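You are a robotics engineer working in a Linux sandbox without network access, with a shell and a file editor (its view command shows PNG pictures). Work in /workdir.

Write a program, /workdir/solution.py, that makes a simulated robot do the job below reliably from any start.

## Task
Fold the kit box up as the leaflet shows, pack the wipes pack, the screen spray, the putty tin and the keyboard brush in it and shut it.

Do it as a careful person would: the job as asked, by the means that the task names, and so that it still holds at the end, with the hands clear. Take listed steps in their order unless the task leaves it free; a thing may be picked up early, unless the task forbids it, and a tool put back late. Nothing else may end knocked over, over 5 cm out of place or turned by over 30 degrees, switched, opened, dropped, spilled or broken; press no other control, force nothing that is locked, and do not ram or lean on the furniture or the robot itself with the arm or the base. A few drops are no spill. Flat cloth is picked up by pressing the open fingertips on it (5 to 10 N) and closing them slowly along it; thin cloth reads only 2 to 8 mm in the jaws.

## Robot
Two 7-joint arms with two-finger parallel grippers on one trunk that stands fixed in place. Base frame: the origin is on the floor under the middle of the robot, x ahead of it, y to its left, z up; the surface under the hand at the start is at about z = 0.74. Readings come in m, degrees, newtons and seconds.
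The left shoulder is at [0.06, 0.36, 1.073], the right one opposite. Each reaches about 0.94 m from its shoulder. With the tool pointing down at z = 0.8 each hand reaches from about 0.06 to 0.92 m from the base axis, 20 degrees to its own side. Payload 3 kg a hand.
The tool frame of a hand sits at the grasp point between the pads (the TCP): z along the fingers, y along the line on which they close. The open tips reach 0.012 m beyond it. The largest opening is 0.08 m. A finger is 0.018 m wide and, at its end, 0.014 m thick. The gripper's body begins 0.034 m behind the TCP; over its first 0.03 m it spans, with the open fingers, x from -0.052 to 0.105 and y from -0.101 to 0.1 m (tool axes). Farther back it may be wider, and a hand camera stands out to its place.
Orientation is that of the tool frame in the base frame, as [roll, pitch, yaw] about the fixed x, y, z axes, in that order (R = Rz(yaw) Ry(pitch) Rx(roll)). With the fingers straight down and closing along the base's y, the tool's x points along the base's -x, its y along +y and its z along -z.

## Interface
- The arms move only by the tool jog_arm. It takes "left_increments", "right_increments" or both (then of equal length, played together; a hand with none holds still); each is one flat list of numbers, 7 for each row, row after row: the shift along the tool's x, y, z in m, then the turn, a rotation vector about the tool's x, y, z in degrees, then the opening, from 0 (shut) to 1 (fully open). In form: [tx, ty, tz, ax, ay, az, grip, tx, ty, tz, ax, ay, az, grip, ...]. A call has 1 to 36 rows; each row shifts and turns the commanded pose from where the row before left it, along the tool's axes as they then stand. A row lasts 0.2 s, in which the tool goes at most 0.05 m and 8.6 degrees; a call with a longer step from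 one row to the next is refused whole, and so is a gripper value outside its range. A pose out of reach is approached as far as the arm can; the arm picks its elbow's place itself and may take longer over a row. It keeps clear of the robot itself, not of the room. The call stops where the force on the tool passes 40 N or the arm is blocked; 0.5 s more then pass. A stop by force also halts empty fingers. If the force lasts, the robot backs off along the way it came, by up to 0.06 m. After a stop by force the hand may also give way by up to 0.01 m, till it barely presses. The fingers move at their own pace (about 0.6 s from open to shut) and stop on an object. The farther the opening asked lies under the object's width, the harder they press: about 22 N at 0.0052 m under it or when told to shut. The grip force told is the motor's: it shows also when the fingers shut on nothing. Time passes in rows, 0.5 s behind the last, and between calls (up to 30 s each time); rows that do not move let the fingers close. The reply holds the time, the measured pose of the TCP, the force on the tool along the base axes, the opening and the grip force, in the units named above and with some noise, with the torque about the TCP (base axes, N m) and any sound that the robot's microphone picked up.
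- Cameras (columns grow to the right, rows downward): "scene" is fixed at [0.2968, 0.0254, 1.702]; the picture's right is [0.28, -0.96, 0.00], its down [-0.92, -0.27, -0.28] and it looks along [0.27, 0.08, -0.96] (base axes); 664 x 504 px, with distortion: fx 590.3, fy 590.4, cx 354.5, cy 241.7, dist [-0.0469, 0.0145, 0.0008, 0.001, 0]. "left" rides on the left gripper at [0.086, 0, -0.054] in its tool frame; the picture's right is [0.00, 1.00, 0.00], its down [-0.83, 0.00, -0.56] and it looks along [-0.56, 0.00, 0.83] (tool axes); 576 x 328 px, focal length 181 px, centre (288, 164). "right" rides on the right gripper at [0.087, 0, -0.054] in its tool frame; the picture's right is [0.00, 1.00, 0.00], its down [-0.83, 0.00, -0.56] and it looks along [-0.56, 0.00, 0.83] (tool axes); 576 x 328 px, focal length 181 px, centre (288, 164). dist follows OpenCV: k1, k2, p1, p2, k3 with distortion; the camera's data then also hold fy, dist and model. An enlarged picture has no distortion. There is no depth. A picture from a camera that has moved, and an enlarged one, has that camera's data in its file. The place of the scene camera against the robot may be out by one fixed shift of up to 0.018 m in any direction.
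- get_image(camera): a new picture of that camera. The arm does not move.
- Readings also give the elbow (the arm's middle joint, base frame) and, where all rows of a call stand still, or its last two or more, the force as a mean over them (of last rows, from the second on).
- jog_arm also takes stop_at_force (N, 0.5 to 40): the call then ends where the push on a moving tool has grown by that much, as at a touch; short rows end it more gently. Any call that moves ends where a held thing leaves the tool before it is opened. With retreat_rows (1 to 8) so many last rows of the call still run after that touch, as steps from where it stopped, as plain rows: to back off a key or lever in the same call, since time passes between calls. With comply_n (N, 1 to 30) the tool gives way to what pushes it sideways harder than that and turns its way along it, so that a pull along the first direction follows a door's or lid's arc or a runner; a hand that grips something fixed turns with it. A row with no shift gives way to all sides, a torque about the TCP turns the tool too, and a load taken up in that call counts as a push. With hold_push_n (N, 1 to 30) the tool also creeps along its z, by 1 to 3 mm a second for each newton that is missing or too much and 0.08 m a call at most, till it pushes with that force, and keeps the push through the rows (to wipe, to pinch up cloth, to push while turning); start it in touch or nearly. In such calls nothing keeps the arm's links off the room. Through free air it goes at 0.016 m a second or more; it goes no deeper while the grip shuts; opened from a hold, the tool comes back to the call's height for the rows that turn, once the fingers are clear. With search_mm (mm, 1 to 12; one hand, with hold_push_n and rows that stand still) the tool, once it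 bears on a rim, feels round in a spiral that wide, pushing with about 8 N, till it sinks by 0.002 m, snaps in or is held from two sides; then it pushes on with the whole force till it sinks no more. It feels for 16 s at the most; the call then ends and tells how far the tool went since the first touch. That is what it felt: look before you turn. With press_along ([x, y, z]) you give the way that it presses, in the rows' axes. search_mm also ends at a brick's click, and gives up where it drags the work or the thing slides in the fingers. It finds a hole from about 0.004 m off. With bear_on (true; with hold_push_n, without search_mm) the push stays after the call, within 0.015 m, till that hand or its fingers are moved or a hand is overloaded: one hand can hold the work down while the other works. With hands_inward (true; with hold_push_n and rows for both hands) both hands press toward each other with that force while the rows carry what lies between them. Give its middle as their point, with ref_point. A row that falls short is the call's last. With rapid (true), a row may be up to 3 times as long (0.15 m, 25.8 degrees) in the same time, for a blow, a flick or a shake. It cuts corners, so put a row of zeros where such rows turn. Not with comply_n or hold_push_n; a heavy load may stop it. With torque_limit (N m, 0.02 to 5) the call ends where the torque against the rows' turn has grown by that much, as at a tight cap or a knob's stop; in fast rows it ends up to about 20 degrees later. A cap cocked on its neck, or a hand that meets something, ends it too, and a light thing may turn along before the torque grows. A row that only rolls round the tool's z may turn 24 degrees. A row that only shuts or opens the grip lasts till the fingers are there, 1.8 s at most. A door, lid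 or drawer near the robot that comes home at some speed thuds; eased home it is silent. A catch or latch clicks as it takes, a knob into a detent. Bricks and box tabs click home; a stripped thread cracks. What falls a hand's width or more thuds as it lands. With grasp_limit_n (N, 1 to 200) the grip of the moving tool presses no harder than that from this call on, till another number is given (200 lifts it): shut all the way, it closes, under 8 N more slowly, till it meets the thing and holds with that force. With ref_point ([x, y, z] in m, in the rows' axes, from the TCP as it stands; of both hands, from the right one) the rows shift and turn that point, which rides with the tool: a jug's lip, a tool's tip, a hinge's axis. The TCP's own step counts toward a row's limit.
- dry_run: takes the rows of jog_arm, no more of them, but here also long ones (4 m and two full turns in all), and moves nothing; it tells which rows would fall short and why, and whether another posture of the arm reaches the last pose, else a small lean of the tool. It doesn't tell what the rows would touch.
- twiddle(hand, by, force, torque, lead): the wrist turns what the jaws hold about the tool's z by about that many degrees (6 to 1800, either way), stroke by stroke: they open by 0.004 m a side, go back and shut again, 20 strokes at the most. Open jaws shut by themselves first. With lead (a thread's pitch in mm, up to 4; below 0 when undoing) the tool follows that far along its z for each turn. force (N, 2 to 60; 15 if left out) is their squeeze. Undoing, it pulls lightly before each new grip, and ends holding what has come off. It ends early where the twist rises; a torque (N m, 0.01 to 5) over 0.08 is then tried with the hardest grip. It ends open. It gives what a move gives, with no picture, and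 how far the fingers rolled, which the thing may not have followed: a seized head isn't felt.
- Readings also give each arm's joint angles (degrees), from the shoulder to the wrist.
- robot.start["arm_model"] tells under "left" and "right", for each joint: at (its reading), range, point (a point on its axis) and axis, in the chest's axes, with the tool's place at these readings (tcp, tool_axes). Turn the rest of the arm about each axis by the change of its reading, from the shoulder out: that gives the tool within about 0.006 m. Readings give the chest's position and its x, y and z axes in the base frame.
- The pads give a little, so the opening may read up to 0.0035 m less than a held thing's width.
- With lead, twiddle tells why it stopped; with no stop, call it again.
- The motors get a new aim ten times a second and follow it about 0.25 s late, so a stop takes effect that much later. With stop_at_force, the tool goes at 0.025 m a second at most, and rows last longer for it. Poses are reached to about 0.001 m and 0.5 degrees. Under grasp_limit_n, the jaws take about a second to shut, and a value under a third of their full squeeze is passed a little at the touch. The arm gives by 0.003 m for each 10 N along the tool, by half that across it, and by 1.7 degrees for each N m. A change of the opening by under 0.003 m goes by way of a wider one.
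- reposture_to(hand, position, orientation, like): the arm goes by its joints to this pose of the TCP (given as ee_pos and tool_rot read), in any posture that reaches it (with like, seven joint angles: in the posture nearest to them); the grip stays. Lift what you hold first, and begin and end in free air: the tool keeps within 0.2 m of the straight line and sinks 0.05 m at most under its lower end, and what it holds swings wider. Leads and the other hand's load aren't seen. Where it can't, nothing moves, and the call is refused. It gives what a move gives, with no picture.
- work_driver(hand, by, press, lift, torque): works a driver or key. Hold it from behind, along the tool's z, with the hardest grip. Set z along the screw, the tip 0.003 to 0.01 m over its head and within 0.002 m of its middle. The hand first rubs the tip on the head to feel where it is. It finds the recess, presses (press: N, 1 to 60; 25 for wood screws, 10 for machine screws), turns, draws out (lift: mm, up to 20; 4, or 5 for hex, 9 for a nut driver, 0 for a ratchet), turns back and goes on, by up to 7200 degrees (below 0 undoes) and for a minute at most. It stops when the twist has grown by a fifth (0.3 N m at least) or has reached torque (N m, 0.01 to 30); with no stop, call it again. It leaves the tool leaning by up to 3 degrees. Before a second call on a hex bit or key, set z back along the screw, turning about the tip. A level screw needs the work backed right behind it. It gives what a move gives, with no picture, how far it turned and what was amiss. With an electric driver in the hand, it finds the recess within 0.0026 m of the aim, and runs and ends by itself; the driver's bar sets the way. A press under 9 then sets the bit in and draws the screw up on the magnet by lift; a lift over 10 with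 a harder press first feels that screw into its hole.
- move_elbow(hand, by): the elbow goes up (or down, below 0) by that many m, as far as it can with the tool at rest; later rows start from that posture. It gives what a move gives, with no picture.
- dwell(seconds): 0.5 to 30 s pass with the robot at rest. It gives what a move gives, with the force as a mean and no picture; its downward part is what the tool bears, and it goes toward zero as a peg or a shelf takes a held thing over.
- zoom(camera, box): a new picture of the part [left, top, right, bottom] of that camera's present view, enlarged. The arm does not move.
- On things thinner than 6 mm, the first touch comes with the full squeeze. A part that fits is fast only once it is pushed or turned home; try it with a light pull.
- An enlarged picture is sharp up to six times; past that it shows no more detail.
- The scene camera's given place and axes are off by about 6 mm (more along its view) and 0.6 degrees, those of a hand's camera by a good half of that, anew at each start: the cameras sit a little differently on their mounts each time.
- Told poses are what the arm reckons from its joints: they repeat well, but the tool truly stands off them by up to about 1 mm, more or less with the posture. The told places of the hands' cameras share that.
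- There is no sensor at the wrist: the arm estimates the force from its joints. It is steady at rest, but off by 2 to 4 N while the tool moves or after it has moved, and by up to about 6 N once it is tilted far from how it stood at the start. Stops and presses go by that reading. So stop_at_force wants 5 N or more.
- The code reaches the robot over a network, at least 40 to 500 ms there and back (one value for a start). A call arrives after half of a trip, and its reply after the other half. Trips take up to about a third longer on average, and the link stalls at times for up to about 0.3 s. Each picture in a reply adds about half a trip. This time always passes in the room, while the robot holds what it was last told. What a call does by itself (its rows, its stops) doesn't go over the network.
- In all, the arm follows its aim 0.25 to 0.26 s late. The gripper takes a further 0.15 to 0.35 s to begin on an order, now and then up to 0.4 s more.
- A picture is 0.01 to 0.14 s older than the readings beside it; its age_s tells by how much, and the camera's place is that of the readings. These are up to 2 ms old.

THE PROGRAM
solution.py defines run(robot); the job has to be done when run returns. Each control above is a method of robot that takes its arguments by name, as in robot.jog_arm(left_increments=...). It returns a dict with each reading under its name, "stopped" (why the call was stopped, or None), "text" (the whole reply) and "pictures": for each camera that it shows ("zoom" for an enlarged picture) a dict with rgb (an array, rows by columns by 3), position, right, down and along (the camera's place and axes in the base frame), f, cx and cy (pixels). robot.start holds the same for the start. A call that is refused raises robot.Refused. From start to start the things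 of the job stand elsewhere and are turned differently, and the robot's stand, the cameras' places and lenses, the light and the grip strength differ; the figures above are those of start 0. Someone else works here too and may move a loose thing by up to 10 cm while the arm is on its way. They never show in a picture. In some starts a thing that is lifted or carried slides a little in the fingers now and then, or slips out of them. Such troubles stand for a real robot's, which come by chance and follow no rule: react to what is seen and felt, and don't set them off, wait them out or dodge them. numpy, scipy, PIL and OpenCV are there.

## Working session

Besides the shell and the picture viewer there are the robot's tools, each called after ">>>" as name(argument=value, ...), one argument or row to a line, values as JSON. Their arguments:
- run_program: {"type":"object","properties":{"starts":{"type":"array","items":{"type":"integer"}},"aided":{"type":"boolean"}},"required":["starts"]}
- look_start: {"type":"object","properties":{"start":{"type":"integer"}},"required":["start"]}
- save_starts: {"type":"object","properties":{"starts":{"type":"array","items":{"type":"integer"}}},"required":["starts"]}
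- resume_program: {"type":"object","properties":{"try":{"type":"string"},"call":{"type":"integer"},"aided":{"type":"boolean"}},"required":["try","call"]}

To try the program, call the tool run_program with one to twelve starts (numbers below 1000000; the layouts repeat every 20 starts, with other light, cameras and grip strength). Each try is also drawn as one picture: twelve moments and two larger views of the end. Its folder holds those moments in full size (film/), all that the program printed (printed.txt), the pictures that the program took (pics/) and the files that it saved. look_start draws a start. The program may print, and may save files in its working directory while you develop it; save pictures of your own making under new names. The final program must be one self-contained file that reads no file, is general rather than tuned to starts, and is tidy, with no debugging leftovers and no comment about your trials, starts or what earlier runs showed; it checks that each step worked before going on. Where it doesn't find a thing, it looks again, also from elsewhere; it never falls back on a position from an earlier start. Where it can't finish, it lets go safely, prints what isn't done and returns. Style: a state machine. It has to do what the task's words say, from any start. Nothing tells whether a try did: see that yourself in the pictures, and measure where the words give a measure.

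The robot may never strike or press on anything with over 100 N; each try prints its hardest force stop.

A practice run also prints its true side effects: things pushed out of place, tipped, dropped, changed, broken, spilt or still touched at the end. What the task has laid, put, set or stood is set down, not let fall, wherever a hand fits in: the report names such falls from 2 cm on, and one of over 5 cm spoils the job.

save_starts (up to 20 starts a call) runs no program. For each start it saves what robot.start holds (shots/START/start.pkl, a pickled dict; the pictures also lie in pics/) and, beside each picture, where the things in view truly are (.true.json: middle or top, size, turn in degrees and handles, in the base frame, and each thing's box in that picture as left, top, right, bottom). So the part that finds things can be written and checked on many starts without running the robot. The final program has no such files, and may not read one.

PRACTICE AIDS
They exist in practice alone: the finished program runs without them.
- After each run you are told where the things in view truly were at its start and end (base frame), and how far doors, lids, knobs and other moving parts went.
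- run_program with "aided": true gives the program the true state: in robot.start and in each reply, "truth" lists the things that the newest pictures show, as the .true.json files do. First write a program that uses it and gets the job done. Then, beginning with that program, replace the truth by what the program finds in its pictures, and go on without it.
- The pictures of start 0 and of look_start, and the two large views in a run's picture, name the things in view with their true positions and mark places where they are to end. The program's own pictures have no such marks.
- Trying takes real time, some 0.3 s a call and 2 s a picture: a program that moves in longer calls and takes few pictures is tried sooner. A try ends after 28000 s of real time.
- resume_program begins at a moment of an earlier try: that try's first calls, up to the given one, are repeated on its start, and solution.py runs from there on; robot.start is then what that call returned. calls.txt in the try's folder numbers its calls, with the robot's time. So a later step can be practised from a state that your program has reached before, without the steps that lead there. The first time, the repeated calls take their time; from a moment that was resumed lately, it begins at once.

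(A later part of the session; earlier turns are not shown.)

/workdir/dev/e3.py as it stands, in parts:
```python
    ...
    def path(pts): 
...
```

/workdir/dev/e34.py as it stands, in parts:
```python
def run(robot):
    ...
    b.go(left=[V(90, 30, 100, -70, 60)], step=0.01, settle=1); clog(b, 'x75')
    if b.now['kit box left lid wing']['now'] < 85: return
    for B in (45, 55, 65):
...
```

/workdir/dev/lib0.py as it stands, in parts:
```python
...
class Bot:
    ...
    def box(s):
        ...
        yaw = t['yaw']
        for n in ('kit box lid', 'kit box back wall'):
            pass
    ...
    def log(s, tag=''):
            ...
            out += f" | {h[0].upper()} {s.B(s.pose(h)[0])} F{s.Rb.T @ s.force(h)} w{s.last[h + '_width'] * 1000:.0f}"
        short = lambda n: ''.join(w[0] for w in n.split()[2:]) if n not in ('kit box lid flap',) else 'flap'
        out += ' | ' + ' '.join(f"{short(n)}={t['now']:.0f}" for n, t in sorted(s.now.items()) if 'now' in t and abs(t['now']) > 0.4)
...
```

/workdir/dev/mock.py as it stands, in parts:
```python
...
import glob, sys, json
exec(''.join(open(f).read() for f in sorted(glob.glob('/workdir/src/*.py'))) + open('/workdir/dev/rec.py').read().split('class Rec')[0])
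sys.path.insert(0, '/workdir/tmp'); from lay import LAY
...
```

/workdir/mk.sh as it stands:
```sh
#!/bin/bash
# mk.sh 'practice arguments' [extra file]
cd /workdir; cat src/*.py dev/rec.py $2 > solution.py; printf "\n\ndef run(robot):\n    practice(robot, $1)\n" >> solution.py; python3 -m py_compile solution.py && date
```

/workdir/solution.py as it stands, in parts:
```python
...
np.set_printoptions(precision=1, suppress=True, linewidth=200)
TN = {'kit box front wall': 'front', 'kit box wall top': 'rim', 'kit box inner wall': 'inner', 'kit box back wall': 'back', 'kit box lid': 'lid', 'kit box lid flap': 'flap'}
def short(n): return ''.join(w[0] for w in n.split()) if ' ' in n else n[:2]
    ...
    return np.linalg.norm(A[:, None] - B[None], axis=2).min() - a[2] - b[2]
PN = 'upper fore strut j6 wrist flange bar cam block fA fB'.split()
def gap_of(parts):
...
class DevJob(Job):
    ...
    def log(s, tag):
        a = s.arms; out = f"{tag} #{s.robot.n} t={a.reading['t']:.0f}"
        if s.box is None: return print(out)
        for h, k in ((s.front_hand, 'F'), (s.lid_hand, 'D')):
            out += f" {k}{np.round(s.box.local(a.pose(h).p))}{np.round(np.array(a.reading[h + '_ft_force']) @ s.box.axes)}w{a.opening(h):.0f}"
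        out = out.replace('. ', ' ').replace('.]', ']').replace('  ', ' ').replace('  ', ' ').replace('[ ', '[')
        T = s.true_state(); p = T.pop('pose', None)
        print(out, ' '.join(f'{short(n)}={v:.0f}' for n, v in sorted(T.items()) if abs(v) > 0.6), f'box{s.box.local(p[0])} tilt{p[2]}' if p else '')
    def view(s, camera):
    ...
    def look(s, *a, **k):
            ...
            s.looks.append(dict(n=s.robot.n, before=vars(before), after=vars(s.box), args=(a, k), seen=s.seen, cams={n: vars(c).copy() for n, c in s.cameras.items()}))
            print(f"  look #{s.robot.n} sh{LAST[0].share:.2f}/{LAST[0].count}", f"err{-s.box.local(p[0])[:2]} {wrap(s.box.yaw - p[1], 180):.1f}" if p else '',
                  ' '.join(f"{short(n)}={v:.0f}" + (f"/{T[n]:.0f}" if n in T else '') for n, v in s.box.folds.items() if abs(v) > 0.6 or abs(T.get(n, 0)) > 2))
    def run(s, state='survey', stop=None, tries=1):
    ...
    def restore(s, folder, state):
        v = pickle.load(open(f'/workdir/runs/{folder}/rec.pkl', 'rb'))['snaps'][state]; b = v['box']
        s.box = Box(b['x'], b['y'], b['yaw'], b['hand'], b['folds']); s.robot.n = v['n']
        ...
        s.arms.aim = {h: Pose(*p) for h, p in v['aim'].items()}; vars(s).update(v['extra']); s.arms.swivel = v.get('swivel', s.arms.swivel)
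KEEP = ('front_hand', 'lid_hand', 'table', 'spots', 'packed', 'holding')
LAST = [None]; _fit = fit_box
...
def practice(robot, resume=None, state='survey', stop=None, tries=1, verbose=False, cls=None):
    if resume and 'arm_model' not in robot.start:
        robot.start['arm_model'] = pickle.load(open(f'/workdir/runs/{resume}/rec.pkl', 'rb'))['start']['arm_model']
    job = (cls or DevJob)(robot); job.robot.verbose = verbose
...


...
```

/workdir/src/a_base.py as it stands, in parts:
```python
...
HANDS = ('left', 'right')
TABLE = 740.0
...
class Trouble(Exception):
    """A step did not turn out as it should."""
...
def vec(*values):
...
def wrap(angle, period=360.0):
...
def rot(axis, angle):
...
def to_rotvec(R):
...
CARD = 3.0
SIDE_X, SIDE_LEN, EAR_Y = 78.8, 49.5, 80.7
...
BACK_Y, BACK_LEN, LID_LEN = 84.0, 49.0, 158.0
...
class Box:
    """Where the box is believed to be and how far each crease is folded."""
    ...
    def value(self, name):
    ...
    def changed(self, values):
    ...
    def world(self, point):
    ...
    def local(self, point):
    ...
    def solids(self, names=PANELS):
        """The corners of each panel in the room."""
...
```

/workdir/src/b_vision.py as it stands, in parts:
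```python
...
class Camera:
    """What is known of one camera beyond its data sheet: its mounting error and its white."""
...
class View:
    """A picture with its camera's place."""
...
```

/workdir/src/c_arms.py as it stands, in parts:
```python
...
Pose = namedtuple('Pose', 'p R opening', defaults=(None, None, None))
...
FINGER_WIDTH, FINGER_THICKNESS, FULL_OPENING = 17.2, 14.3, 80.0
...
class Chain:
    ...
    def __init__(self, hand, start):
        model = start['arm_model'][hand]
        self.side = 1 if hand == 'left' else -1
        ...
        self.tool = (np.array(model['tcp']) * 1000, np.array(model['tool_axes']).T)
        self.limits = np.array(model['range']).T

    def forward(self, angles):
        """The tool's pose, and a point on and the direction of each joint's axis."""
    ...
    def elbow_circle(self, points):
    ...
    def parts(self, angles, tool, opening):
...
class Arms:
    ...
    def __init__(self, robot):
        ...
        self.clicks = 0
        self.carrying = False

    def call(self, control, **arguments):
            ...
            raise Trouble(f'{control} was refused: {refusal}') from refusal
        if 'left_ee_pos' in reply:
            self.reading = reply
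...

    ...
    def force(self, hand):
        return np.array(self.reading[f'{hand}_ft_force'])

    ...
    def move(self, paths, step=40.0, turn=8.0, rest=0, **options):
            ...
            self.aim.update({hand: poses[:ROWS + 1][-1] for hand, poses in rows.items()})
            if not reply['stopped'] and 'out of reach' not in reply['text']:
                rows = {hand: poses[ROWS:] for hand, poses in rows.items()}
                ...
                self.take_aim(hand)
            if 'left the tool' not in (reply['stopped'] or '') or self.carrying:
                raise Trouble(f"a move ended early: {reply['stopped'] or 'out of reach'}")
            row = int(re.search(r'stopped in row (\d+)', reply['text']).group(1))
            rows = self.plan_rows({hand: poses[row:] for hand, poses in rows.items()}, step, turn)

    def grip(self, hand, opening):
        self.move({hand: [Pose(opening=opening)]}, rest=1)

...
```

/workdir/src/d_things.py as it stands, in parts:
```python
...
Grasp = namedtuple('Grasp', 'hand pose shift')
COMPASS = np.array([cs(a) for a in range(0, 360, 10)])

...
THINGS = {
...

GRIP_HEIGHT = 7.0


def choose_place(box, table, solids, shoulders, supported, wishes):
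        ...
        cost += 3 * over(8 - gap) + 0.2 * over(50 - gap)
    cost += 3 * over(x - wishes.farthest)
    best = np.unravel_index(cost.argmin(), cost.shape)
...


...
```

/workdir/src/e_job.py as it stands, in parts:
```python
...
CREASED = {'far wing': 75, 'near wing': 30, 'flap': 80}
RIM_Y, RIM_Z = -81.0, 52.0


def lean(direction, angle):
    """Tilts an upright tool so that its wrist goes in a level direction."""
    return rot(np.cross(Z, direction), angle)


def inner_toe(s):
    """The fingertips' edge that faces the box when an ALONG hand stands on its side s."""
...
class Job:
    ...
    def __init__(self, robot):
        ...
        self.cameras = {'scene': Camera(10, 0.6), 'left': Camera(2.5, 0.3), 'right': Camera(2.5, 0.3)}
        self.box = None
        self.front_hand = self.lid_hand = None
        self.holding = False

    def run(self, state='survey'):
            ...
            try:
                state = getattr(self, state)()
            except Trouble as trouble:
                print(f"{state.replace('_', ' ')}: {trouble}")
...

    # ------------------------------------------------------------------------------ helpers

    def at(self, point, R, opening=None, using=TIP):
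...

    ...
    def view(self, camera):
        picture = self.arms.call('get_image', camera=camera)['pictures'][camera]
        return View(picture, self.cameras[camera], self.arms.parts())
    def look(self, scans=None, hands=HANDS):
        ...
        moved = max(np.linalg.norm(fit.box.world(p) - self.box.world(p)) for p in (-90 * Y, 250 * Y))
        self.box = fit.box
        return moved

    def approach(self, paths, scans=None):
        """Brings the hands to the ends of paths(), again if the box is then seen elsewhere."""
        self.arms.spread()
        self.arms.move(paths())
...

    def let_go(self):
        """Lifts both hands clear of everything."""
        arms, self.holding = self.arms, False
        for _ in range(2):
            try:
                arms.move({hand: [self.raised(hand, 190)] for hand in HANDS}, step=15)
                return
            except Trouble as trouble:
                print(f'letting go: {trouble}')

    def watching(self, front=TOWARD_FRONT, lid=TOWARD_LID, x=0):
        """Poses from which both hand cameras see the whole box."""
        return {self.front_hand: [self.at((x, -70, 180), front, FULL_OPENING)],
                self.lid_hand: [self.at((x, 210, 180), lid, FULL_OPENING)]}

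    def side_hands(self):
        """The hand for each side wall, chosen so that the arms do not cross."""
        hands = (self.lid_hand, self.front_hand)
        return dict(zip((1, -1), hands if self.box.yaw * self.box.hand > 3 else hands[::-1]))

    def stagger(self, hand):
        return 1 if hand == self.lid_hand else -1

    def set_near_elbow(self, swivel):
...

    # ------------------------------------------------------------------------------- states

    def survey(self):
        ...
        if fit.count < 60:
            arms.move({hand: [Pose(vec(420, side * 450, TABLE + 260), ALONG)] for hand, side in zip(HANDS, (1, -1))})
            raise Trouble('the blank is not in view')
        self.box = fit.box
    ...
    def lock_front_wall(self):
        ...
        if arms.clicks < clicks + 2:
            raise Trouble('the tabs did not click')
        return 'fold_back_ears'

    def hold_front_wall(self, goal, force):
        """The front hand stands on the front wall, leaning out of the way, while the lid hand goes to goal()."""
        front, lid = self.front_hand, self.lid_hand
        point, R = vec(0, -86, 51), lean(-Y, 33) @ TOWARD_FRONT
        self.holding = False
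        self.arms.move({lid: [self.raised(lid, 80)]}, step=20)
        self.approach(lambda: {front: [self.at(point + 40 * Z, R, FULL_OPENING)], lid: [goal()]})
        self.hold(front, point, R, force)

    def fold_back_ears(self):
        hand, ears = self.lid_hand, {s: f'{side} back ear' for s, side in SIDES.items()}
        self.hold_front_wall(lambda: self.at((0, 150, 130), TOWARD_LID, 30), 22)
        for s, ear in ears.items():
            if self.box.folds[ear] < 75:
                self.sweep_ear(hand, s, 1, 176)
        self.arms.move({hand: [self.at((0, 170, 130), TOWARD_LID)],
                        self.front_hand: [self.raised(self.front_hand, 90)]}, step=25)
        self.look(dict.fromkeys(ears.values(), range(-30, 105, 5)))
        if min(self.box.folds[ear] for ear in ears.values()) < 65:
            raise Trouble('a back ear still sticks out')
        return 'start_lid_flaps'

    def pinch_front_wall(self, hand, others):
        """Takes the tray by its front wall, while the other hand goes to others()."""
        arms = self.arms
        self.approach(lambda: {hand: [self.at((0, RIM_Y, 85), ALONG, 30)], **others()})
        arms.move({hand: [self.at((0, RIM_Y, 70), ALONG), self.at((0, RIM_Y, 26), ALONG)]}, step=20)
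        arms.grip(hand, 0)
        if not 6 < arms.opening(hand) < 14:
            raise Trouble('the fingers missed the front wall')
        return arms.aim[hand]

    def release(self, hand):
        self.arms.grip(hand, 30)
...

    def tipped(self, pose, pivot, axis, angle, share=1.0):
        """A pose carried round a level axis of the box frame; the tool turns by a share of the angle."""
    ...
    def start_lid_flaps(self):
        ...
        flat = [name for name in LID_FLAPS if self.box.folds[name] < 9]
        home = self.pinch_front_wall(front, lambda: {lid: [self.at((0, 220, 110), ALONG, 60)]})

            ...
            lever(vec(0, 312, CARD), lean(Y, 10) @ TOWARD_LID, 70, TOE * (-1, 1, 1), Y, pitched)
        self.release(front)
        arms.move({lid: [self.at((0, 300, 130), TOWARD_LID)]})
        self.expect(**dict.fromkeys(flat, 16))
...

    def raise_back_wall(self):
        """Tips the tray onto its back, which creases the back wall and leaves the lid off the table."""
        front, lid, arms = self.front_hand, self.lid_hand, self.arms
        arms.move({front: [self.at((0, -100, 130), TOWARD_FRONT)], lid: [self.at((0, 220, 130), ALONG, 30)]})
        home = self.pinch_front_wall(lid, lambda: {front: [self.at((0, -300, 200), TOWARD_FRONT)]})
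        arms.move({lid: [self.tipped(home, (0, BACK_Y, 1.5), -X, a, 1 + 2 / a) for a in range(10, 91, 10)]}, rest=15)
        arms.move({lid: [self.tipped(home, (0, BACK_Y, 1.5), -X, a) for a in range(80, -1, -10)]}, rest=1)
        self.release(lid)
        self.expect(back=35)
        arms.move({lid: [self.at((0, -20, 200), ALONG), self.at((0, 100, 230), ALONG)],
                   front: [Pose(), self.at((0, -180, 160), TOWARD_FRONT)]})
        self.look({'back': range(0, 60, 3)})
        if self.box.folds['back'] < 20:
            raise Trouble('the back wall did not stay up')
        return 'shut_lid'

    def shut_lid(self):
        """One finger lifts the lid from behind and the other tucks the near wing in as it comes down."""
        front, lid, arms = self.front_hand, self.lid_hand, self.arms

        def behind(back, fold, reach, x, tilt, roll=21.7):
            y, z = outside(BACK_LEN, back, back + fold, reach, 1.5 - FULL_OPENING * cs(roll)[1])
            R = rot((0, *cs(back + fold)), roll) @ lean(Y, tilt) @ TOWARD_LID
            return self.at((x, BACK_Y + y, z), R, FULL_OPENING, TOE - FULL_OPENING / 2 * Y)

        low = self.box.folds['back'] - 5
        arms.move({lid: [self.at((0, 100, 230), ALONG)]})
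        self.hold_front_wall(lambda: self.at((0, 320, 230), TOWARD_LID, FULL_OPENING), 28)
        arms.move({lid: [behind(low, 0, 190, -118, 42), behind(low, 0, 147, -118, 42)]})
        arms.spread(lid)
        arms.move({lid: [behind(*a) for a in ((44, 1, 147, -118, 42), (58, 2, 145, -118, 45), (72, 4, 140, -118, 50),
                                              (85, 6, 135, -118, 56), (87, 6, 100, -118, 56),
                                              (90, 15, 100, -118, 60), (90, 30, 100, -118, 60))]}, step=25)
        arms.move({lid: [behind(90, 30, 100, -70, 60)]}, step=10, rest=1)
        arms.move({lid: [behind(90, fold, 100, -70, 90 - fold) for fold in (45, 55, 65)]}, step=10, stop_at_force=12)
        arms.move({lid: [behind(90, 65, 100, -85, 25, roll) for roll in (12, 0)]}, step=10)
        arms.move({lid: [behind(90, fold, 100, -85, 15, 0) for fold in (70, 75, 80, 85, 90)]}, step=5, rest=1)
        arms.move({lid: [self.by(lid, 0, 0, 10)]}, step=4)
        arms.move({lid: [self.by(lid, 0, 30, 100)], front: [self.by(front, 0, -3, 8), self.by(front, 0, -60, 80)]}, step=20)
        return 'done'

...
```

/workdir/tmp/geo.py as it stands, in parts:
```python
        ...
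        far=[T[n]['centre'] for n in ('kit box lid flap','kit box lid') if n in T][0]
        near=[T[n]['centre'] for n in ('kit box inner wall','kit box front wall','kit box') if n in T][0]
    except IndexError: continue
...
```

View /workdir/tmp/a.png

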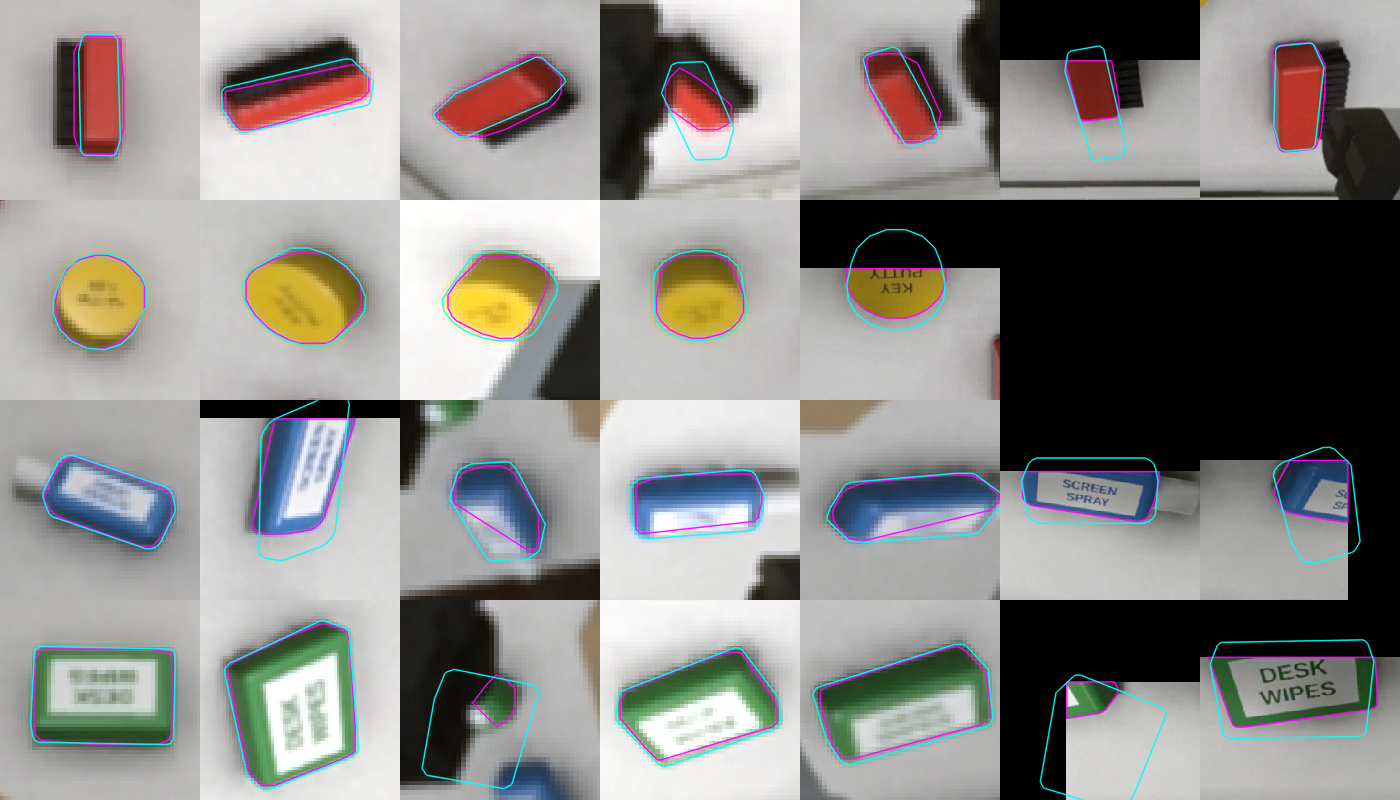

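```bash
cd /workdir; python3 - <<'EOF'
p='/workdir/src/d_things.py'; t=open(p).read()
a=t.index("\n\nGRIP_HEIGHT = 7.0"); t=t[:a]
t=t.replace("COMPASS = np.array","Needs = namedtuple('Needs', 'yaw supported zones front_reach lid_reach')\nGRIP_HEIGHT = 7.0\nCOMPASS = np.array")
t+='''

def choose_place(box, needs, table, solids, farthest, shoulders):
    """The place on the table that best meets a step's needs.

    The supported points of the box must lie on the table and its zones (far, front and back
    limit) clear of the solids. Each reach is a point with its least and most distance from a shoulder.
    """
    x, y, yaw = np.meshgrid(np.arange(table.near + 60, 620, 6), np.arange(table.right, table.left, 8),
                            np.arange(-14.0, 15, 2))
    c, s = np.cos(np.radians(yaw)), np.sin(np.radians(yaw))

    def room(u, v):
        return x + c * u - s * v * box.hand, y + s * u + c * v * box.hand

    def over(amount):
        return np.maximum(amount, 0)

    cost = 0.02 * np.hypot(x - box.x, y - box.y) + 0.3 * (yaw * box.hand - needs.yaw) ** 2 + 3 * over(x - farthest)
    for point in needs.supported:
        px, py = room(*point)
        cost += 3 * over(np.maximum.reduce([table.near - px, table.right - py, py - table.left]) + 6)
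    for shoulder, reaches in zip(shoulders, (needs.front_reach, needs.lid_reach)):
        for point, least, most in reaches:
            px, py = room(*point)
            distance = np.hypot(px - shoulder[0], py - shoulder[1])
            cost += 0.01 * (over(least - distance) ** 2 + over(distance - most) ** 2)
    for corners in solids:
        gap = np.inf
        for px, py in corners[16:32:2, :2]:
            u, v = c * (px - x) + s * (py - y), (c * (py - y) - s * (px - x)) * box.hand
            for far, front, back in needs.zones:
                gap = np.minimum(gap, np.maximum.reduce([u - far, front - v, v - back]))
        cost += 3 * over(8 - gap) + 0.2 * over(50 - gap)
    best = np.unravel_index(cost.argmin(), cost.shape)
    return box.changed({'x': x[best], 'y': y[best], 'yaw': yaw[best]})
'''
open(p,'w').write(t)

p='/workdir/src/c_arms.py'; t=open(p).read()
t=t.replace("""        self.limits = np.array(model['range']).T
""","""        self.limits = np.array(model['range']).T
        self.shoulder = self.forward(model['at'])[1][0]
""")
t=t.replace("""    def grip(self, hand, opening):""","""    def lower(self, hand, pose, force=7):
        \"\"\"Goes down to a pose, or until the hand meets something; tells how far over the pose it ended.\"\"\"
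        try:
            self.move({hand: [pose]}, step=4, stop_at_force=force)
        except Trouble:
            self.take_aim(hand)
        return self.aim[hand].p[2] - pose.p[2]

    def grip(self, hand, opening):""")
open(p,'w').write(t)

p='/workdir/src/e_job.py'; t=open(p).read()
t=t.replace("""RIM_Y, RIM_Z = -81.0, 52.0
""","""RIM_Y, RIM_Z = -81.0, 52.0
WRIST = vec(0, 0, -207)
OVER_WALLS, OVER_LID = 68.0, 180.0
TRAY = [(0, -90), (80, -60), (-80, -60)]
FOR_CREASING = Needs(0, TRAY + [(-112, 175), (-112, 265), (45, 330), (-45, 330)], [(118, -118, 350), (145, 170, 300)],
                     [((0, 190), 0, 680)], [((-85, 335), 385, 900), ((176, 220), 0, 700)])
FOR_SHUTTING = Needs(-7, TRAY + [(-80, 84)], [], [((0, -200), 400, 900)], [((-100, 330), 420, 900), ((-50, 60), 0, 640)])
Load = namedtuple('Load', 'hand way_back opening')
""")
t=t.replace("""        self.box = None
        self.front_hand = self.lid_hand = None
        self.holding = False
""","""        self.box = self.table = self.farthest = None
        self.front_hand = self.lid_hand = None
        self.spots, self.packed = {}, []
        self.holding = False
        self.load = None
""")
a=t.index("    def let_go(self):"); b=t.index("    def watching(")
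t=t[:a]+'''    def let_go(self):
        """Puts back what a hand has taken up and lifts both hands clear of everything."""
        arms, load = self.arms, self.load
        self.holding, self.load, arms.carrying = False, None, False

        def rise(hand):
            arms.move({hand: [self.raised(hand, 190)]}, step=15)

        steps = [lambda hand=hand: rise(hand) for hand in HANDS if not load or hand != load.hand]
        if load:
            steps += [lambda: arms.move({load.hand: load.way_back}, step=20),
                      lambda: arms.grip(load.hand, load.opening), lambda: rise(load.hand)]
        for step in steps:
            try:
                step()
            except Trouble as trouble:
                print(f'letting go: {trouble}')

    def parked(self, hand):
        """A pose beside the table, out of the other hand's way and of the scene camera's view."""
        return Pose(vec(430, 470 * self.arms.chains[hand].side, TABLE + 240), ALONG, FULL_OPENING)

'''+t[b:]
t=t.replace("""            arms.move({hand: [Pose(vec(420, side * 450, TABLE + 260), ALONG)] for hand, side in zip(HANDS, (1, -1))})
""","""            arms.move({hand: [self.parked(hand)] for hand in HANDS})
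""")
t=t.replace("""        self.box = fit.box
        return 'start_side_walls'
""","""        self.box = fit.box
        fit_box([scene], self.box, {}, (25, 12, 6, 3), [self.cameras['scene']])
        self.table = find_table([scene] + views, self.box)
        self.note_things([scene] + views)
        return 'start_side_walls'
""")
t=t.replace("""    # ------------------------------------------------------------------------------- states
""","""    def in_tray(self, point):
        return (abs(self.box.local(point)[:2]) < (SIDE_X, BACK_Y)).all()

    def on_table(self, point):
        return point[0] > self.table.near and self.table.right < point[1] < self.table.left

    def sight(self, view, name):
        return sight(view, name, self.in_tray, CARD) or sight(view, name, self.on_table)

    def note_things(self, views):
        \"\"\"Notes where the views show the things; tells the names of those that they show well.\"\"\"
        seen = []
        for name in THINGS:
            sightings = [s for s in (self.sight(view, name) for view in views) if s and s.miss < 3]
            if sightings:
                self.spots[name] = min(sightings, key=lambda s: (s.miss + 1) / s.scale).spot
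                seen.append(name)
        return seen

    def find_things(self, names):
        \"\"\"Looks for these things, from other places too, until all of them have been seen.\"\"\"
        arms, missing = self.arms, set(names)
        for y, z in ((None, None), (470, 240), (180, 220), (330, 200)):
            if y:
                arms.move({hand: [self.raised(hand, OVER_LID),
                                  self.parked(hand)._replace(p=vec(self.box.x + 20, y * arms.chains[hand].side, TABLE + z))]
                           for hand in HANDS})
            missing -= set(self.note_things([self.view(camera) for camera in self.cameras]))
            if not missing:
                return
        raise Trouble(f"not found: {', '.join(missing)}")

    # ------------------------------------------------------------------------------- states
""")
t=t.replace("""            raise Trouble('the tabs did not click')
        return 'fold_back_ears'
""","""            raise Trouble('the tabs did not click')
        return 'make_room'

    def move_box(self, needs):
        \"\"\"Draws the box by its front wall to the place that suits these needs best.\"\"\"
        front, lid, arms = self.front_hand, self.lid_hand, self.arms
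        goal = choose_place(self.box, needs, self.table,
                            [bulk(name, spot) for name, spot in self.spots.items() if name not in self.packed],
                            self.farthest, [arms.chains[hand].shoulder for hand in (front, lid)])
        if max(np.linalg.norm(goal.world(p) - self.box.world(p)) for p in (-90 * Y, 330 * Y)) < 12:
            return
        self.pinch_front_wall(lambda: self.watching()[lid][0])
        start = self.box

        def carried(hand, share, lift):
            box = start.changed({n: (1 - share) * start.value(n) + share * goal.value(n) for n in ('x', 'y', 'yaw')})
            return Pose(box.world(start.local(arms.aim[hand].p) + lift * Z), rot(Z, box.yaw - start.yaw) @ arms.aim[hand].R)

        arms.move({hand: [carried(hand, *step) for step in ((0, 4), (0.5, 4), (1, 4), (1, 0))] for hand in HANDS},
                  step=15, turn=3, rest=1)
        self.box = goal
        self.release()
        if self.look() > 20:
            raise Trouble('the box did not come along')

    def make_room(self):
        \"\"\"Brings the lid onto the table, clear of the things and within reach of both hands.\"\"\"
        arms = self.arms
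        self.holding = False
        arms.move({hand: [self.raised(hand, 70)] for hand in HANDS}, step=20)
        arms.move(self.watching(ALONG, ALONG))
        self.find_things(THINGS)
        self.farthest = np.median([spot.p[0] for spot in self.spots.values()]) - 70
        self.move_box(FOR_CREASING)
        return 'fold_back_ears'
""")
a=t.index("    def pinch_front_wall("); b=t.index("    def tipped(")
t=t[:a]+'''    def pinch_front_wall(self, goal):
        """The front hand takes the tray by its front wall, while the lid hand goes to goal()."""
        hand, arms = self.front_hand, self.arms
        self.approach(lambda: {hand: [self.at((0, RIM_Y, 85), ALONG, 30)], self.lid_hand: [goal()]})
        arms.move({hand: [self.at((0, RIM_Y, 65), ALONG)]})
        if arms.lower(hand, self.at((0, RIM_Y, 26), ALONG), 12) > 5:
            raise Trouble('a finger landed on the front wall')
        self.load = Load(hand, [arms.aim[hand]._replace(opening=0)], 30)
        arms.grip(hand, 0)
        if not 6 < arms.opening(hand) < 14:
            raise Trouble('the fingers missed the front wall')
        return arms.aim[hand]

    def release(self):
        """Opens the hand that holds something and lifts it off."""
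        hand, _, opening = self.load
        self.arms.grip(hand, opening)
        self.load, self.arms.carrying = None, False
        self.arms.move({hand: [self.raised(hand, 100)]}, step=20)

'''+t[b:]
t=t.replace("self.pinch_front_wall(front, lambda: {lid: [self.at((0, 220, 110), ALONG, 60)]})","self.pinch_front_wall(lambda: self.at((0, 220, 110), ALONG, 60))")
t=t.replace("        self.release(front)\n","        self.release()\n")
a=t.index("    def raise_back_wall("); b=t.index("    def shut_lid(")
t=t[:a]+'''    def raise_back_wall(self):
        """Tips the tray onto its back, which creases the back wall and leaves the lid off the table."""
        front, lid, arms = self.front_hand, self.lid_hand, self.arms
        home = self.pinch_front_wall(lambda: self.at((0, 260, 130), TOWARD_LID))
        arms.move({lid: [self.parked(lid)._replace(p=self.box.world((60, 560, 260)))]})
        poses = [self.tipped(home, (0, BACK_Y, 1.5), -X, a) for a in range(0, 91, 10)]
        poses = [pose for pose in poses if np.linalg.norm(pose.p + pose.R @ WRIST - arms.chains[front].shoulder) < 745]
        arms.move({front: poses[1:]}, rest=15)
        arms.move({front: poses[-2::-1]}, rest=1)
        self.release()
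        self.expect(back=35)
        arms.move(self.watching())
        self.look({'back': range(0, 60, 3)})
        if self.box.folds['back'] < 20:
            raise Trouble('the back wall did not stay up')
        return 'pick_thing'

    def pick_thing(self):
        """Takes up the next thing, looking at it from close by until it is seen to lie still."""
        arms, name = self.arms, next(name for name in THINGS if name not in self.packed)
        width = THINGS[name].size[1]
        self.find_things([name])
        for _ in range(4):
            spot = self.spots[name]
            reach = {hand: np.linalg.norm((spot.p - arms.chains[hand].shoulder)[:2]) for hand in HANDS}
            hands = sorted((hand for hand in HANDS if reach[hand] < max(720, min(reach.values()) + 1)), key=reach.get)
            relief = Relief(self.box.solids() + [bulk(n, s) for n, s in self.spots.items() if n != name])
            hand, pose, shift = choose_grasp(name, spot, hands, relief)
            hover = pose._replace(p=pose.p + 55 * Z)
            if np.linalg.norm(arms.aim[hand].p - hover.p) < 6 and abs(to_rotvec(arms.aim[hand].R.T @ pose.R)[2]) < 20:
                break
            self.fly(hand, hover)
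            if name not in self.note_things([self.view(hand)]):
                self.find_things([name])
        else:
            raise Trouble(f'the {name} does not lie still')
        arms.move({hand: [hover, pose._replace(p=pose.p + 20 * Z)]}, step=20)
        if arms.lower(hand, pose) > 4:
            raise Trouble(f'a finger landed on something beside the {name}')
        self.load = Load(hand, [Pose(pose.p + shift + lift * Z, pose.R) for lift in (OVER_WALLS, 1)], width + 7)
        arms.move({hand: [arms.shifted(hand, shift, width + 7)]}, step=6, rest=1)
        arms.grip(hand, 0)
        arms.carrying = True
        arms.move({hand: [self.raised(hand, 25)]}, step=10, rest=1)
        if abs(arms.opening(hand) - width + 2) > 6:
            raise Trouble(f'the {name} is not in the fingers')
        self.held = (name, Spot(pose.R.T @ (spot.p - pose.p - shift) * (1, 0, 1), pose.R.T @ spot.R))
        return 'pack_thing'

    def fly(self, hand, goal):
        """Takes a hand to a goal, over the lid unless it is near already; the other hand makes way."""
        arms, other = self.arms, HANDS[hand == 'left']
        if np.linalg.norm(arms.aim[other].p - self.parked(other).p) > 5:
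            arms.move({other: [self.raised(other, OVER_LID), self.parked(other)]})
        if np.linalg.norm(arms.aim[hand].p - goal.p) > 35 or abs(to_rotvec(arms.aim[hand].R.T @ goal.R)[2]) > 30:
            arms.move({hand: [self.raised(hand, OVER_LID), goal._replace(p=vec(*goal.p[:2], TABLE + OVER_LID + 12))]})
            arms.spread(hand)
        arms.move({hand: [goal]}, step=30)

    def pack_thing(self):
        """Carries the thing round the lid, sees how it sits in the fingers and sets it down in its slot."""
        arms, hand, (name, grip) = self.arms, self.load.hand, self.held
        kind, start = THINGS[name], self.box.local(arms.aim[hand].p)
        hover = self.at((*kind.slot, OVER_WALLS), ALONG)
        detour = [self.at((max(start[0], 190), min(start[1], 90), OVER_WALLS), ALONG)] if start[1] > 90 else []
        arms.move({hand: [self.raised(hand, OVER_WALLS), *detour, hover]}, step=25, rest=1)
        self.look(hands=[hand])
        tool, view = arms.pose(hand), self.view(hand)
        guess = Spot(tool.p + tool.R @ grip.p, tool.R @ rot(Z, -wrap(math.degrees(math.atan2(grip.R[1, 0], grip.R[0, 0])), 180)) @ grip.R)
        hull, _ = patch(view, kind, OVER_WALLS, lambda point: np.linalg.norm(point - tool.p) < 60)
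        if hull is None or abs(arms.opening(hand) - kind.size[1] + 2) > 6:
            raise Trouble(f'the {name} has left the fingers')
        spot = fit_thing(view, kind, hull, guess, vec(12, 1.5, 3, 1, 10, 2)).spot
        corners = self.box.local(bulk(name, spot))
        shift = vec(*kind.slot, CARD) - (*corners.mean(0)[:2], corners[:, 2].min())
        goal = Pose(tool.p + self.box.axes @ shift, self.at(Z, ALONG).R)
        arms.move({hand: [goal._replace(p=vec(*goal.p[:2], tool.p[2]))]})
        if arms.lower(hand, goal._replace(p=goal.p - Z), 8) > 9:
            raise Trouble(f'the {name} met something on its way down')
        self.load = self.load._replace(opening=kind.size[1] + 5)
        self.release()
        self.packed.append(name)
        return 'check_packing'

    def check_packing(self):
        """Looks into the tray; what does not lie flat in it, clear of the wings and the flap, is packed again."""
        hand = min(HANDS, key=lambda h: np.linalg.norm(self.arms.aim[h].p - self.box.origin))
        self.arms.move({hand: [self.at((25, 0, 135), ALONG, FULL_OPENING)]})
        self.look(hands=[hand])
        seen = self.note_things([self.view(hand)])
        for name in list(self.packed):
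            corners = self.box.local(bulk(name, self.spots[name]))
            if name not in seen or abs(corners[:, 0]).max() > 75 or corners[:, 1].min() < -68 or corners[:, 1].max() > 80:
                self.packed.remove(name)
        return 'pick_thing' if len(self.packed) < len(THINGS) else 'turn_to_shut'

    def turn_to_shut(self):
        """Draws the packed box out to where the lid hand has room behind the lid."""
        self.arms.move({hand: [self.raised(hand, OVER_LID)] for hand in HANDS})
        self.arms.move(self.watching(ALONG, ALONG))
        self.move_box(FOR_SHUTTING)
        return 'shut_lid'

'''+t[b:]
t=t.replace("""        arms.move({lid: [self.at((0, 100, 230), ALONG)]})
        self.hold_front_wall""","""        self.hold_front_wall""")
open(p,'w').write(t)
p='/workdir/dev/rec.py'; t=open(p).read()
t=t.replace("KEEP = ('front_hand', 'lid_hand', 'table', 'spots', 'packed', 'holding')","KEEP = ('front_hand', 'lid_hand', 'table', 'spots', 'packed', 'holding', 'farthest')")
open(p,'w').write(t)
EOF
cat > dev/rec.py <<'EOF'


# ======================================================================= practice-only recorder
import pickle, os, copy
np.set_printoptions(precision=1, suppress=True, linewidth=200)
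TN = {'kit box front wall': 'front', 'kit box wall top': 'rim', 'kit box inner wall': 'inner', 'kit box back wall': 'back', 'kit box lid': 'lid', 'kit box lid flap': 'flap'}
def short(n): return ''.join(w[0] for w in n.split()) if ' ' in n else n[:2]
def seg_gap(a, b):
    t = np.linspace(0, 1, 12)[:, None]; A = a[0] + t * (a[1] - a[0]); B = b[0] + t * (b[1] - b[0])
    return np.linalg.norm(A[:, None] - B[None], axis=2).min() - a[2] - b[2]
PN = 'upper fore strut j6 wrist flange bar cam block fA fB'.split()
def gap_of(parts):
    n = len(parts) // 2
    t = np.linspace(0, 1, 12)[:, None]; P = np.array([a + t * (b - a) for a, b, r in parts]); r = np.array([p[2] for p in parts])
    D = np.linalg.norm(P[:n, None, :, None] - P[None, n:, None], axis=-1).min((2, 3)) - r[:n, None] - r[n:]
    i, j = np.unravel_index(D.argmin(), D.shape)
    return D[i, j], PN[i], PN[j]
class Rec:
    def __init__(s, robot):
        s.r = robot; s.start = robot.start; s.Refused = robot.Refused; s.truth = []; s.n = 0; s.job = None; s.calls = []; s.gap = (999,); s.verbose = False; s.fmax = 0
    def __getattr__(s, name):
        def f(**kw):
            r = getattr(s.r, name)(**kw); s.n += 1
            if r.get('truth'): s.truth = r['truth']
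            s.calls.append((name, kw, {k: v for k, v in r.items() if k != 'pictures'}))
            if 'left_ee_pos' in r and s.job:
                s.job.arms.reading = r; s.gap = min(s.gap, gap_of(s.job.arms.parts()))
                s.fmax = max(s.fmax, *[np.linalg.norm(r[h + '_ft_force']) for h in HANDS])
            ex = [l[:170] for l in r['text'].split('\n') if any(k in l for k in ('heard', 'out of reach', 'stopped in', 'left the'))]
            if ex: say('   !', s.n, ex)
            if s.verbose and name == 'jog_arm': s.job.log('     .')
            return r
        return f
LINES = []
def say(*a): LINES.append(' '.join(map(str, a)))
def plain(o):
    if isinstance(o, tuple) and hasattr(o, '_fields'): return ('NT', type(o).__name__, [plain(v) for v in o])
    if isinstance(o, dict): return {k: plain(v) for k, v in o.items()}
    if isinstance(o, (list, tuple)): return type(o)(plain(v) for v in o)
    return o
def rich(o):
    if isinstance(o, tuple) and len(o) == 3 and isinstance(o[0], str) and o[0] == 'NT': return globals()[o[1]](*[rich(v) for v in o[2]])
    if isinstance(o, dict): return {k: rich(v) for k, v in o.items()}
    if isinstance(o, (list, tuple)): return type(o)(rich(v) for v in o)
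    return o
class DevJob(Job):
    def __init__(s, robot):
        rec = Rec(robot); super().__init__(rec); rec.job = s; s.looks = []; s.snaps = {}; s.views = []; s.trail = []
    def true_state(s):
        out = {}
        for t in s.robot.truth:
            n = t['name']
            if n == 'kit box': out['pose'] = (np.array(t['centre']) * 1000, t['yaw'], t['tilt'])
            elif 'now' in t:
                if n in TN: out[TN[n]] = t['now']
                else:
                    w = n.split()[2:]; far = (w[0] == 'right') == (s.box.hand > 0)
                    out[('far ' if far else 'near ') + ' '.join(w[1:]).replace('side', 'wall').replace('lid wing', 'wing')] = t['now']
        return out
    def log(s, tag):
        a = s.arms; out = f"{tag} #{s.robot.n} t={a.reading['t']:.0f}"
        if s.box is None: return say(out)
        for h, k in ((s.front_hand, 'F'), (s.lid_hand, 'D')):
            out += f" {k}{np.round(s.box.local(a.pose(h).p))}{np.round(np.array(a.reading[h + '_ft_force']) @ s.box.axes)}w{a.opening(h):.0f}"
        out = out.replace('. ', ' ').replace('.]', ']').replace('  ', ' ').replace('  ', ' ').replace('[ ', '[')
        T = s.true_state(); p = T.pop('pose', None)
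        say(out, ' '.join(f'{short(n)}={v:.0f}' for n, v in sorted(T.items()) if abs(v) > 0.6), f'box{s.box.local(p[0])} tilt{p[2]}' if p else '')
    def view(s, camera):
        v = super().view(camera); x = (camera, {k: w for k, w in vars(v).items() if k in ('told', 'focal', 'centre', 'dist')}, np.uint8(np.clip(v.raw, 0, 255)), v.free > 0.5, s.true_state() if s.box else None)
        s.seen = getattr(s, 'seen', []) + [x]; s.views.append((s.robot.n, x, s.robot.truth))
        return v
    def note_things(s, views):
        seen = super().note_things(views); T = {t['name']: t for t in s.robot.truth}
        say(f'  things #{s.robot.n}', *[f"{short(n)}{s.box.local(s.spots[n].p)[:2].round()}" + (f"e{(s.spots[n].p[:2] - np.array(T[n]['centre'][:2]) * 1000).round()}" if n in T else '') for n in seen]); return seen
    def look(s, *a, **k):
        before = s.box; s.seen = []
        try: return super().look(*a, **k)
        finally:
            T = {}
            for x in s.seen: T.update(x[4])
            p = T.pop('pose', None)
            s.looks.append(dict(n=s.robot.n, before=vars(before), after=vars(s.box), args=(a, k), seen=s.seen, cams={n: vars(c).copy() for n, c in s.cameras.items()}))
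            say(f"  look #{s.robot.n} sh{LAST[0].share:.2f}/{LAST[0].count} at {s.box.x:.0f},{s.box.y:.0f},{s.box.yaw:.0f}", f"err{-s.box.local(p[0])[:2]} {wrap(s.box.yaw - p[1], 180):.1f}" if p else '',
                  ' '.join(f"{short(n)}={v:.0f}" + (f"/{T[n]:.0f}" if n in T else '') for n, v in s.box.folds.items() if (abs(v) > 0.6 or abs(T.get(n, 0)) > 2) and not (v == 90 and abs(T.get(n, 90) - 90) < 3)))
    def snap(s, state):
        key = state if state not in s.snaps else f'{state}@{s.robot.n}'
        s.snaps[key] = dict(n=s.robot.n, box=s.box and dict(vars(s.box)), cameras={n: dict(vars(c)) for n, c in s.cameras.items()}, aim={h: tuple(p) for h, p in s.arms.aim.items()},
                            swivel=dict(s.arms.swivel), carrying=s.arms.carrying, clicks=s.arms.clicks, extra=plain({k: v for k, v in vars(s).items() if k in KEEP}))
    def step(s, state):
        if state == s.stop or s.fails >= s.tries: return 'done'
        s.snap(state); s.robot.gap = (999,); s.robot.fmax = 0; n0 = s.robot.n; mark = ''
        try: return getattr(s, state)()
        except Trouble as t:
            say('TROUBLE', state, t); s.log('   at'); s.fails += 1; mark = '!'
            if s.fails >= s.tries: return 'done'
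            raise
        finally:
            g = s.robot.gap; sw = [round(s.arms.chains[h].elbow_circle(s.arms.chains[h].forward(s.arms.angles(h))[1])[0]) for h in HANDS]
            say(f"== {state} #{n0}-{s.robot.n} t={s.arms.reading['t']:.0f} gap {g[0]:.0f}{g[1:]} fmax {s.robot.fmax:.0f} sw{sw}")
            s.trail.append(short(state.replace('_', ' ')) + f'{n0}' + mark + (f'(gap{g[0]:.0f})' if g[0] < 20 else '') + (f'(f{s.robot.fmax:.0f})' if s.robot.fmax > 38 else ''))
    def save(s):
        pickle.dump(dict(snaps=s.snaps, calls=s.robot.calls, looks=s.looks, views=s.views, start={k: v for k, v in s.robot.start.items() if k != 'pictures'}), open('rec.pkl', 'wb'))
        open('log.txt', 'w').write('\n'.join(LINES) + '\n')
    def restore(s, folder, state):
        v = pickle.load(open(f'/workdir/runs/{folder}/rec.pkl', 'rb'))['snaps'][state]; b = v['box']
        s.box = Box(b['x'], b['y'], b['yaw'], b['hand'], b['folds']); s.robot.n = v['n']
        for n, c in v['cameras'].items(): vars(s.cameras[n]).update(c)
        s.arms.aim = {h: Pose(*p) for h, p in v['aim'].items()}; vars(s).update(rich(v['extra'])); s.arms.swivel = v.get('swivel', s.arms.swivel); s.arms.carrying = v.get('carrying', False); s.arms.clicks = v.get('clicks', 0)
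KEEP = ('front_hand', 'lid_hand', 'table', 'spots', 'packed', 'holding', 'farthest', 'load', 'held')
LAST = [None]; _fit = fit_box
def fit_box(*a, **k):
    LAST[0] = _fit(*a, **k); return LAST[0]
def practice(robot, resume=None, state='survey', stop=None, tries=1, verbose=False, cls=None, loud=False):
    if resume and 'arm_model' not in robot.start:
        robot.start['arm_model'] = pickle.load(open(f'/workdir/runs/{resume}/rec.pkl', 'rb'))['start']['arm_model']
    job = (cls or DevJob)(robot); job.robot.verbose = verbose; job.stop = stop; job.tries = tries; job.fails = 0
    if resume: job.restore(resume, state)
    try: job.run(state.split('@')[0])
    finally:
        job.snap('end'); job.save()
        print('\n'.join(l for l in LINES if loud or l.startswith('TROUBLE'))); print(' '.join(job.trail))
    return job
EOF
python3 - <<'EOF'
p='/workdir/src/e_job.py'; t=open(p).read()
t=t.replace("state = getattr(self, state)()\n            except","state = self.step(state)\n            except")
t=t.replace("""    # ------------------------------------------------------------------------------ helpers
""","""    def step(self, state):
        return getattr(self, state)()

    # ------------------------------------------------------------------------------ helpers
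""")
t=t.replace("        self.load = None\n\n    def run","        self.load = self.held = None\n\n    def run")
open(p,'w').write(t)
for f in ('cl',):
    p=f'/workdir/tmp/{f}.py'; t=open(p).read(); open(p,'w').write(t)
EOF
cat > tmp/pl.py <<'EOF'
import glob, pickle, sys, time
exec(''.join(open(f).read() for f in sorted(glob.glob('/workdir/src/*.py'))))
sys.path.insert(0, '/workdir/tmp'); from lay import LAY
POSES = pickle.load(open('/workdir/tmp/truth.pkl', 'rb'))['poses']
class R: pass
out = {}
for i in range(20):
    r = R(); r.start = pickle.load(open(f'/workdir/shots/{i}/start.pkl', 'rb')); arms = Arms(r); cam = Camera(10, 0.6)
    v = View(r.start['pictures']['scene'], cam, arms.parts()); x, y, yaw = POSES[i]; box = Box(x, y, wrap(yaw, 180), -1 if i == 12 else 1)
    fit_box([v], box, {}, (25, 12, 6, 3), [cam]); T = find_table([v], box); raw = T; T = T._replace(left=T.right + 600)
    spots = {n: Spot(vec(*np.array(LAY[i][n]['centre'][:2]) * 1000, TABLE), rot(Z, LAY[i][n]['yaw'] + 90 * (n == 'screen spray'))) for n in THINGS}
    far = np.median([s.p[0] for s in spots.values()]) - 70; lid, front = HANDS[::box.hand]; sh = [arms.chains[h].shoulder for h in (front, lid)]
    t0 = time.time(); a = choose_place(box, FOR_CREASING, T, [bulk(n, s) for n, s in spots.items()], far, sh); b = choose_place(a, FOR_SHUTTING, T, [], far, sh)
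    out[i] = (tuple(T), {n: tuple(s) for n, s in spots.items()})
    print(i, np.round(raw), f'({x:.0f},{y:.0f},{wrap(yaw, 180):.0f})', *[f'-> ({q.x:.0f},{q.y:.0f},{q.yaw:.0f})' for q in (a, b)], 'cramp', round(np.linalg.norm((a.world((-85, 335, 0)) - sh[1])[:2])), ' '.join(f"{n[0]}{a.local(s.p)[0]:.0f},{a.local(s.p)[1]:.0f}" for n, s in spots.items()), f'{time.time() - t0:.1f}s')
pickle.dump(out, open('/workdir/tmp/tables.pkl', 'wb'))
EOF
python3 tmp/pl.py
```

```text
0 [ 346. -239.  357.] (513,23,28) -> (484,-143,0) -> (502,-143,-8) cramp 379 k255,193 p249,100 s225,419 w229,286 0.1s
1 [ 394. -189.  331.] (564,41,-6) -> (526,-53,0) -> (526,-53,-8) cramp 389 k277,47 p217,-51 s255,343 w268,169 0.1s
2 [ 346. -189.  411.] (528,45,30) -> (502,-93,0) -> (514,-93,-8) cramp 377 k256,158 p242,75 s245,416 w234,290 0.0s
3 [ 242. -291.  309.] (422,-13,18) -> (368,-195,-4) -> (482,-195,-6) cramp 327 k272,-13 p149,-49 s216,345 w230,242 0.1s
4 [ 394. -290.  310.] (556,-32,25) -> (514,-194,0) -> (514,-194,-8) cramp 429 k238,154 p314,6 s116,421 w260,305 0.1s
5 [ 294. -291.  309.] (416,-25,-17) -> (432,-195,-2) -> (486,-195,-6) cramp 369 k244,161 p168,84 s219,445 w212,320 0.1s
6 [ 294. -362.  258.] (437,152,-19) -> (402,-266,-4) -> (474,-226,-6) cramp 401 k162,325 p252,216 s244,551 w240,446 0.1s
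7 [ 346. -338.  246.] (517,-40,22) -> (514,-74,0) -> (520,-74,-8) cramp 382 k218,-113 p213,-42 s223,196 w212,43 0.1s
8 [ 294. -239.  225.] (433,-17,15) -> (468,-143,2) -> (498,-143,-8) cramp 355 k189,140 p193,14 s155,380 w202,270 0.1s
9 [ 394. -239.  137.] (545,-61,32) -> (520,-135,2) -> (520,-135,-8) cramp 398 k290,314 p234,-115 s148,351 w249,13 0.0s
10 [ 246. -288.  308.] (390,-70,12) -> (396,-192,0) -> (486,-192,-6) cramp 332 k218,211 p227,-34 s91,455 w196,285 0.1s
11 [ 342. -240.  360.] (533,-30,18) -> (480,-144,0) -> (498,-144,-8) cramp 375 k282,164 p261,57 s329,395 w224,256 0.0s
12 [ 294. -239.  361.] (458,203,-19) -> (414,249,0) -> (474,225,6) cramp 384 k225,424 p268,328 s320,-52 w235,153 0.1s
13 [ 346. -382.  202.] (544,-60,17) -> (496,-126,0) -> (508,-126,-8) cramp 382 k250,-88 p188,-180 s225,259 w238,137 0.0s
14 [482.  49. 361.] (475,51,24) -> (572,145,-6) -> (578,145,-8) cramp 480 k163,-97 p161,-174 s23,171 w153,-13 0.0s
15 [ 394. -289.  311.] (556,-95,22) -> (514,-193,0) -> (514,-193,-8) cramp 429 k275,98 p247,-35 s112,427 w215,223 0.0s
16 [ 346. -190.  390.] (498,20,6) -> (472,-94,0) -> (514,-94,-8) cramp 348 k255,103 p216,-26 s246,434 w191,255 0.0s
17 [ 346. -339.  261.] (512,-153,10) -> (490,-155,0) -> (496,-155,-8) cramp 389 k208,69 p252,-33 s277,213 w227,328 0.0s
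18 [ 294. -291.  105.] (449,-73,22) -> (450,-195,0) -> (486,-195,-6) cramp 376 k208,264 p203,70 s266,372 w282,147 0.1s
19 [ 294. -341.  259.] (475,-47,25) -> (450,-221,0) -> (474,-221,-6) cramp 392 k232,129 p243,-57 s210,388 w244,281 0.1s
```

```bash
cd /workdir; ./mk.sh ""
```

```text
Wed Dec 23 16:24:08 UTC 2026
```

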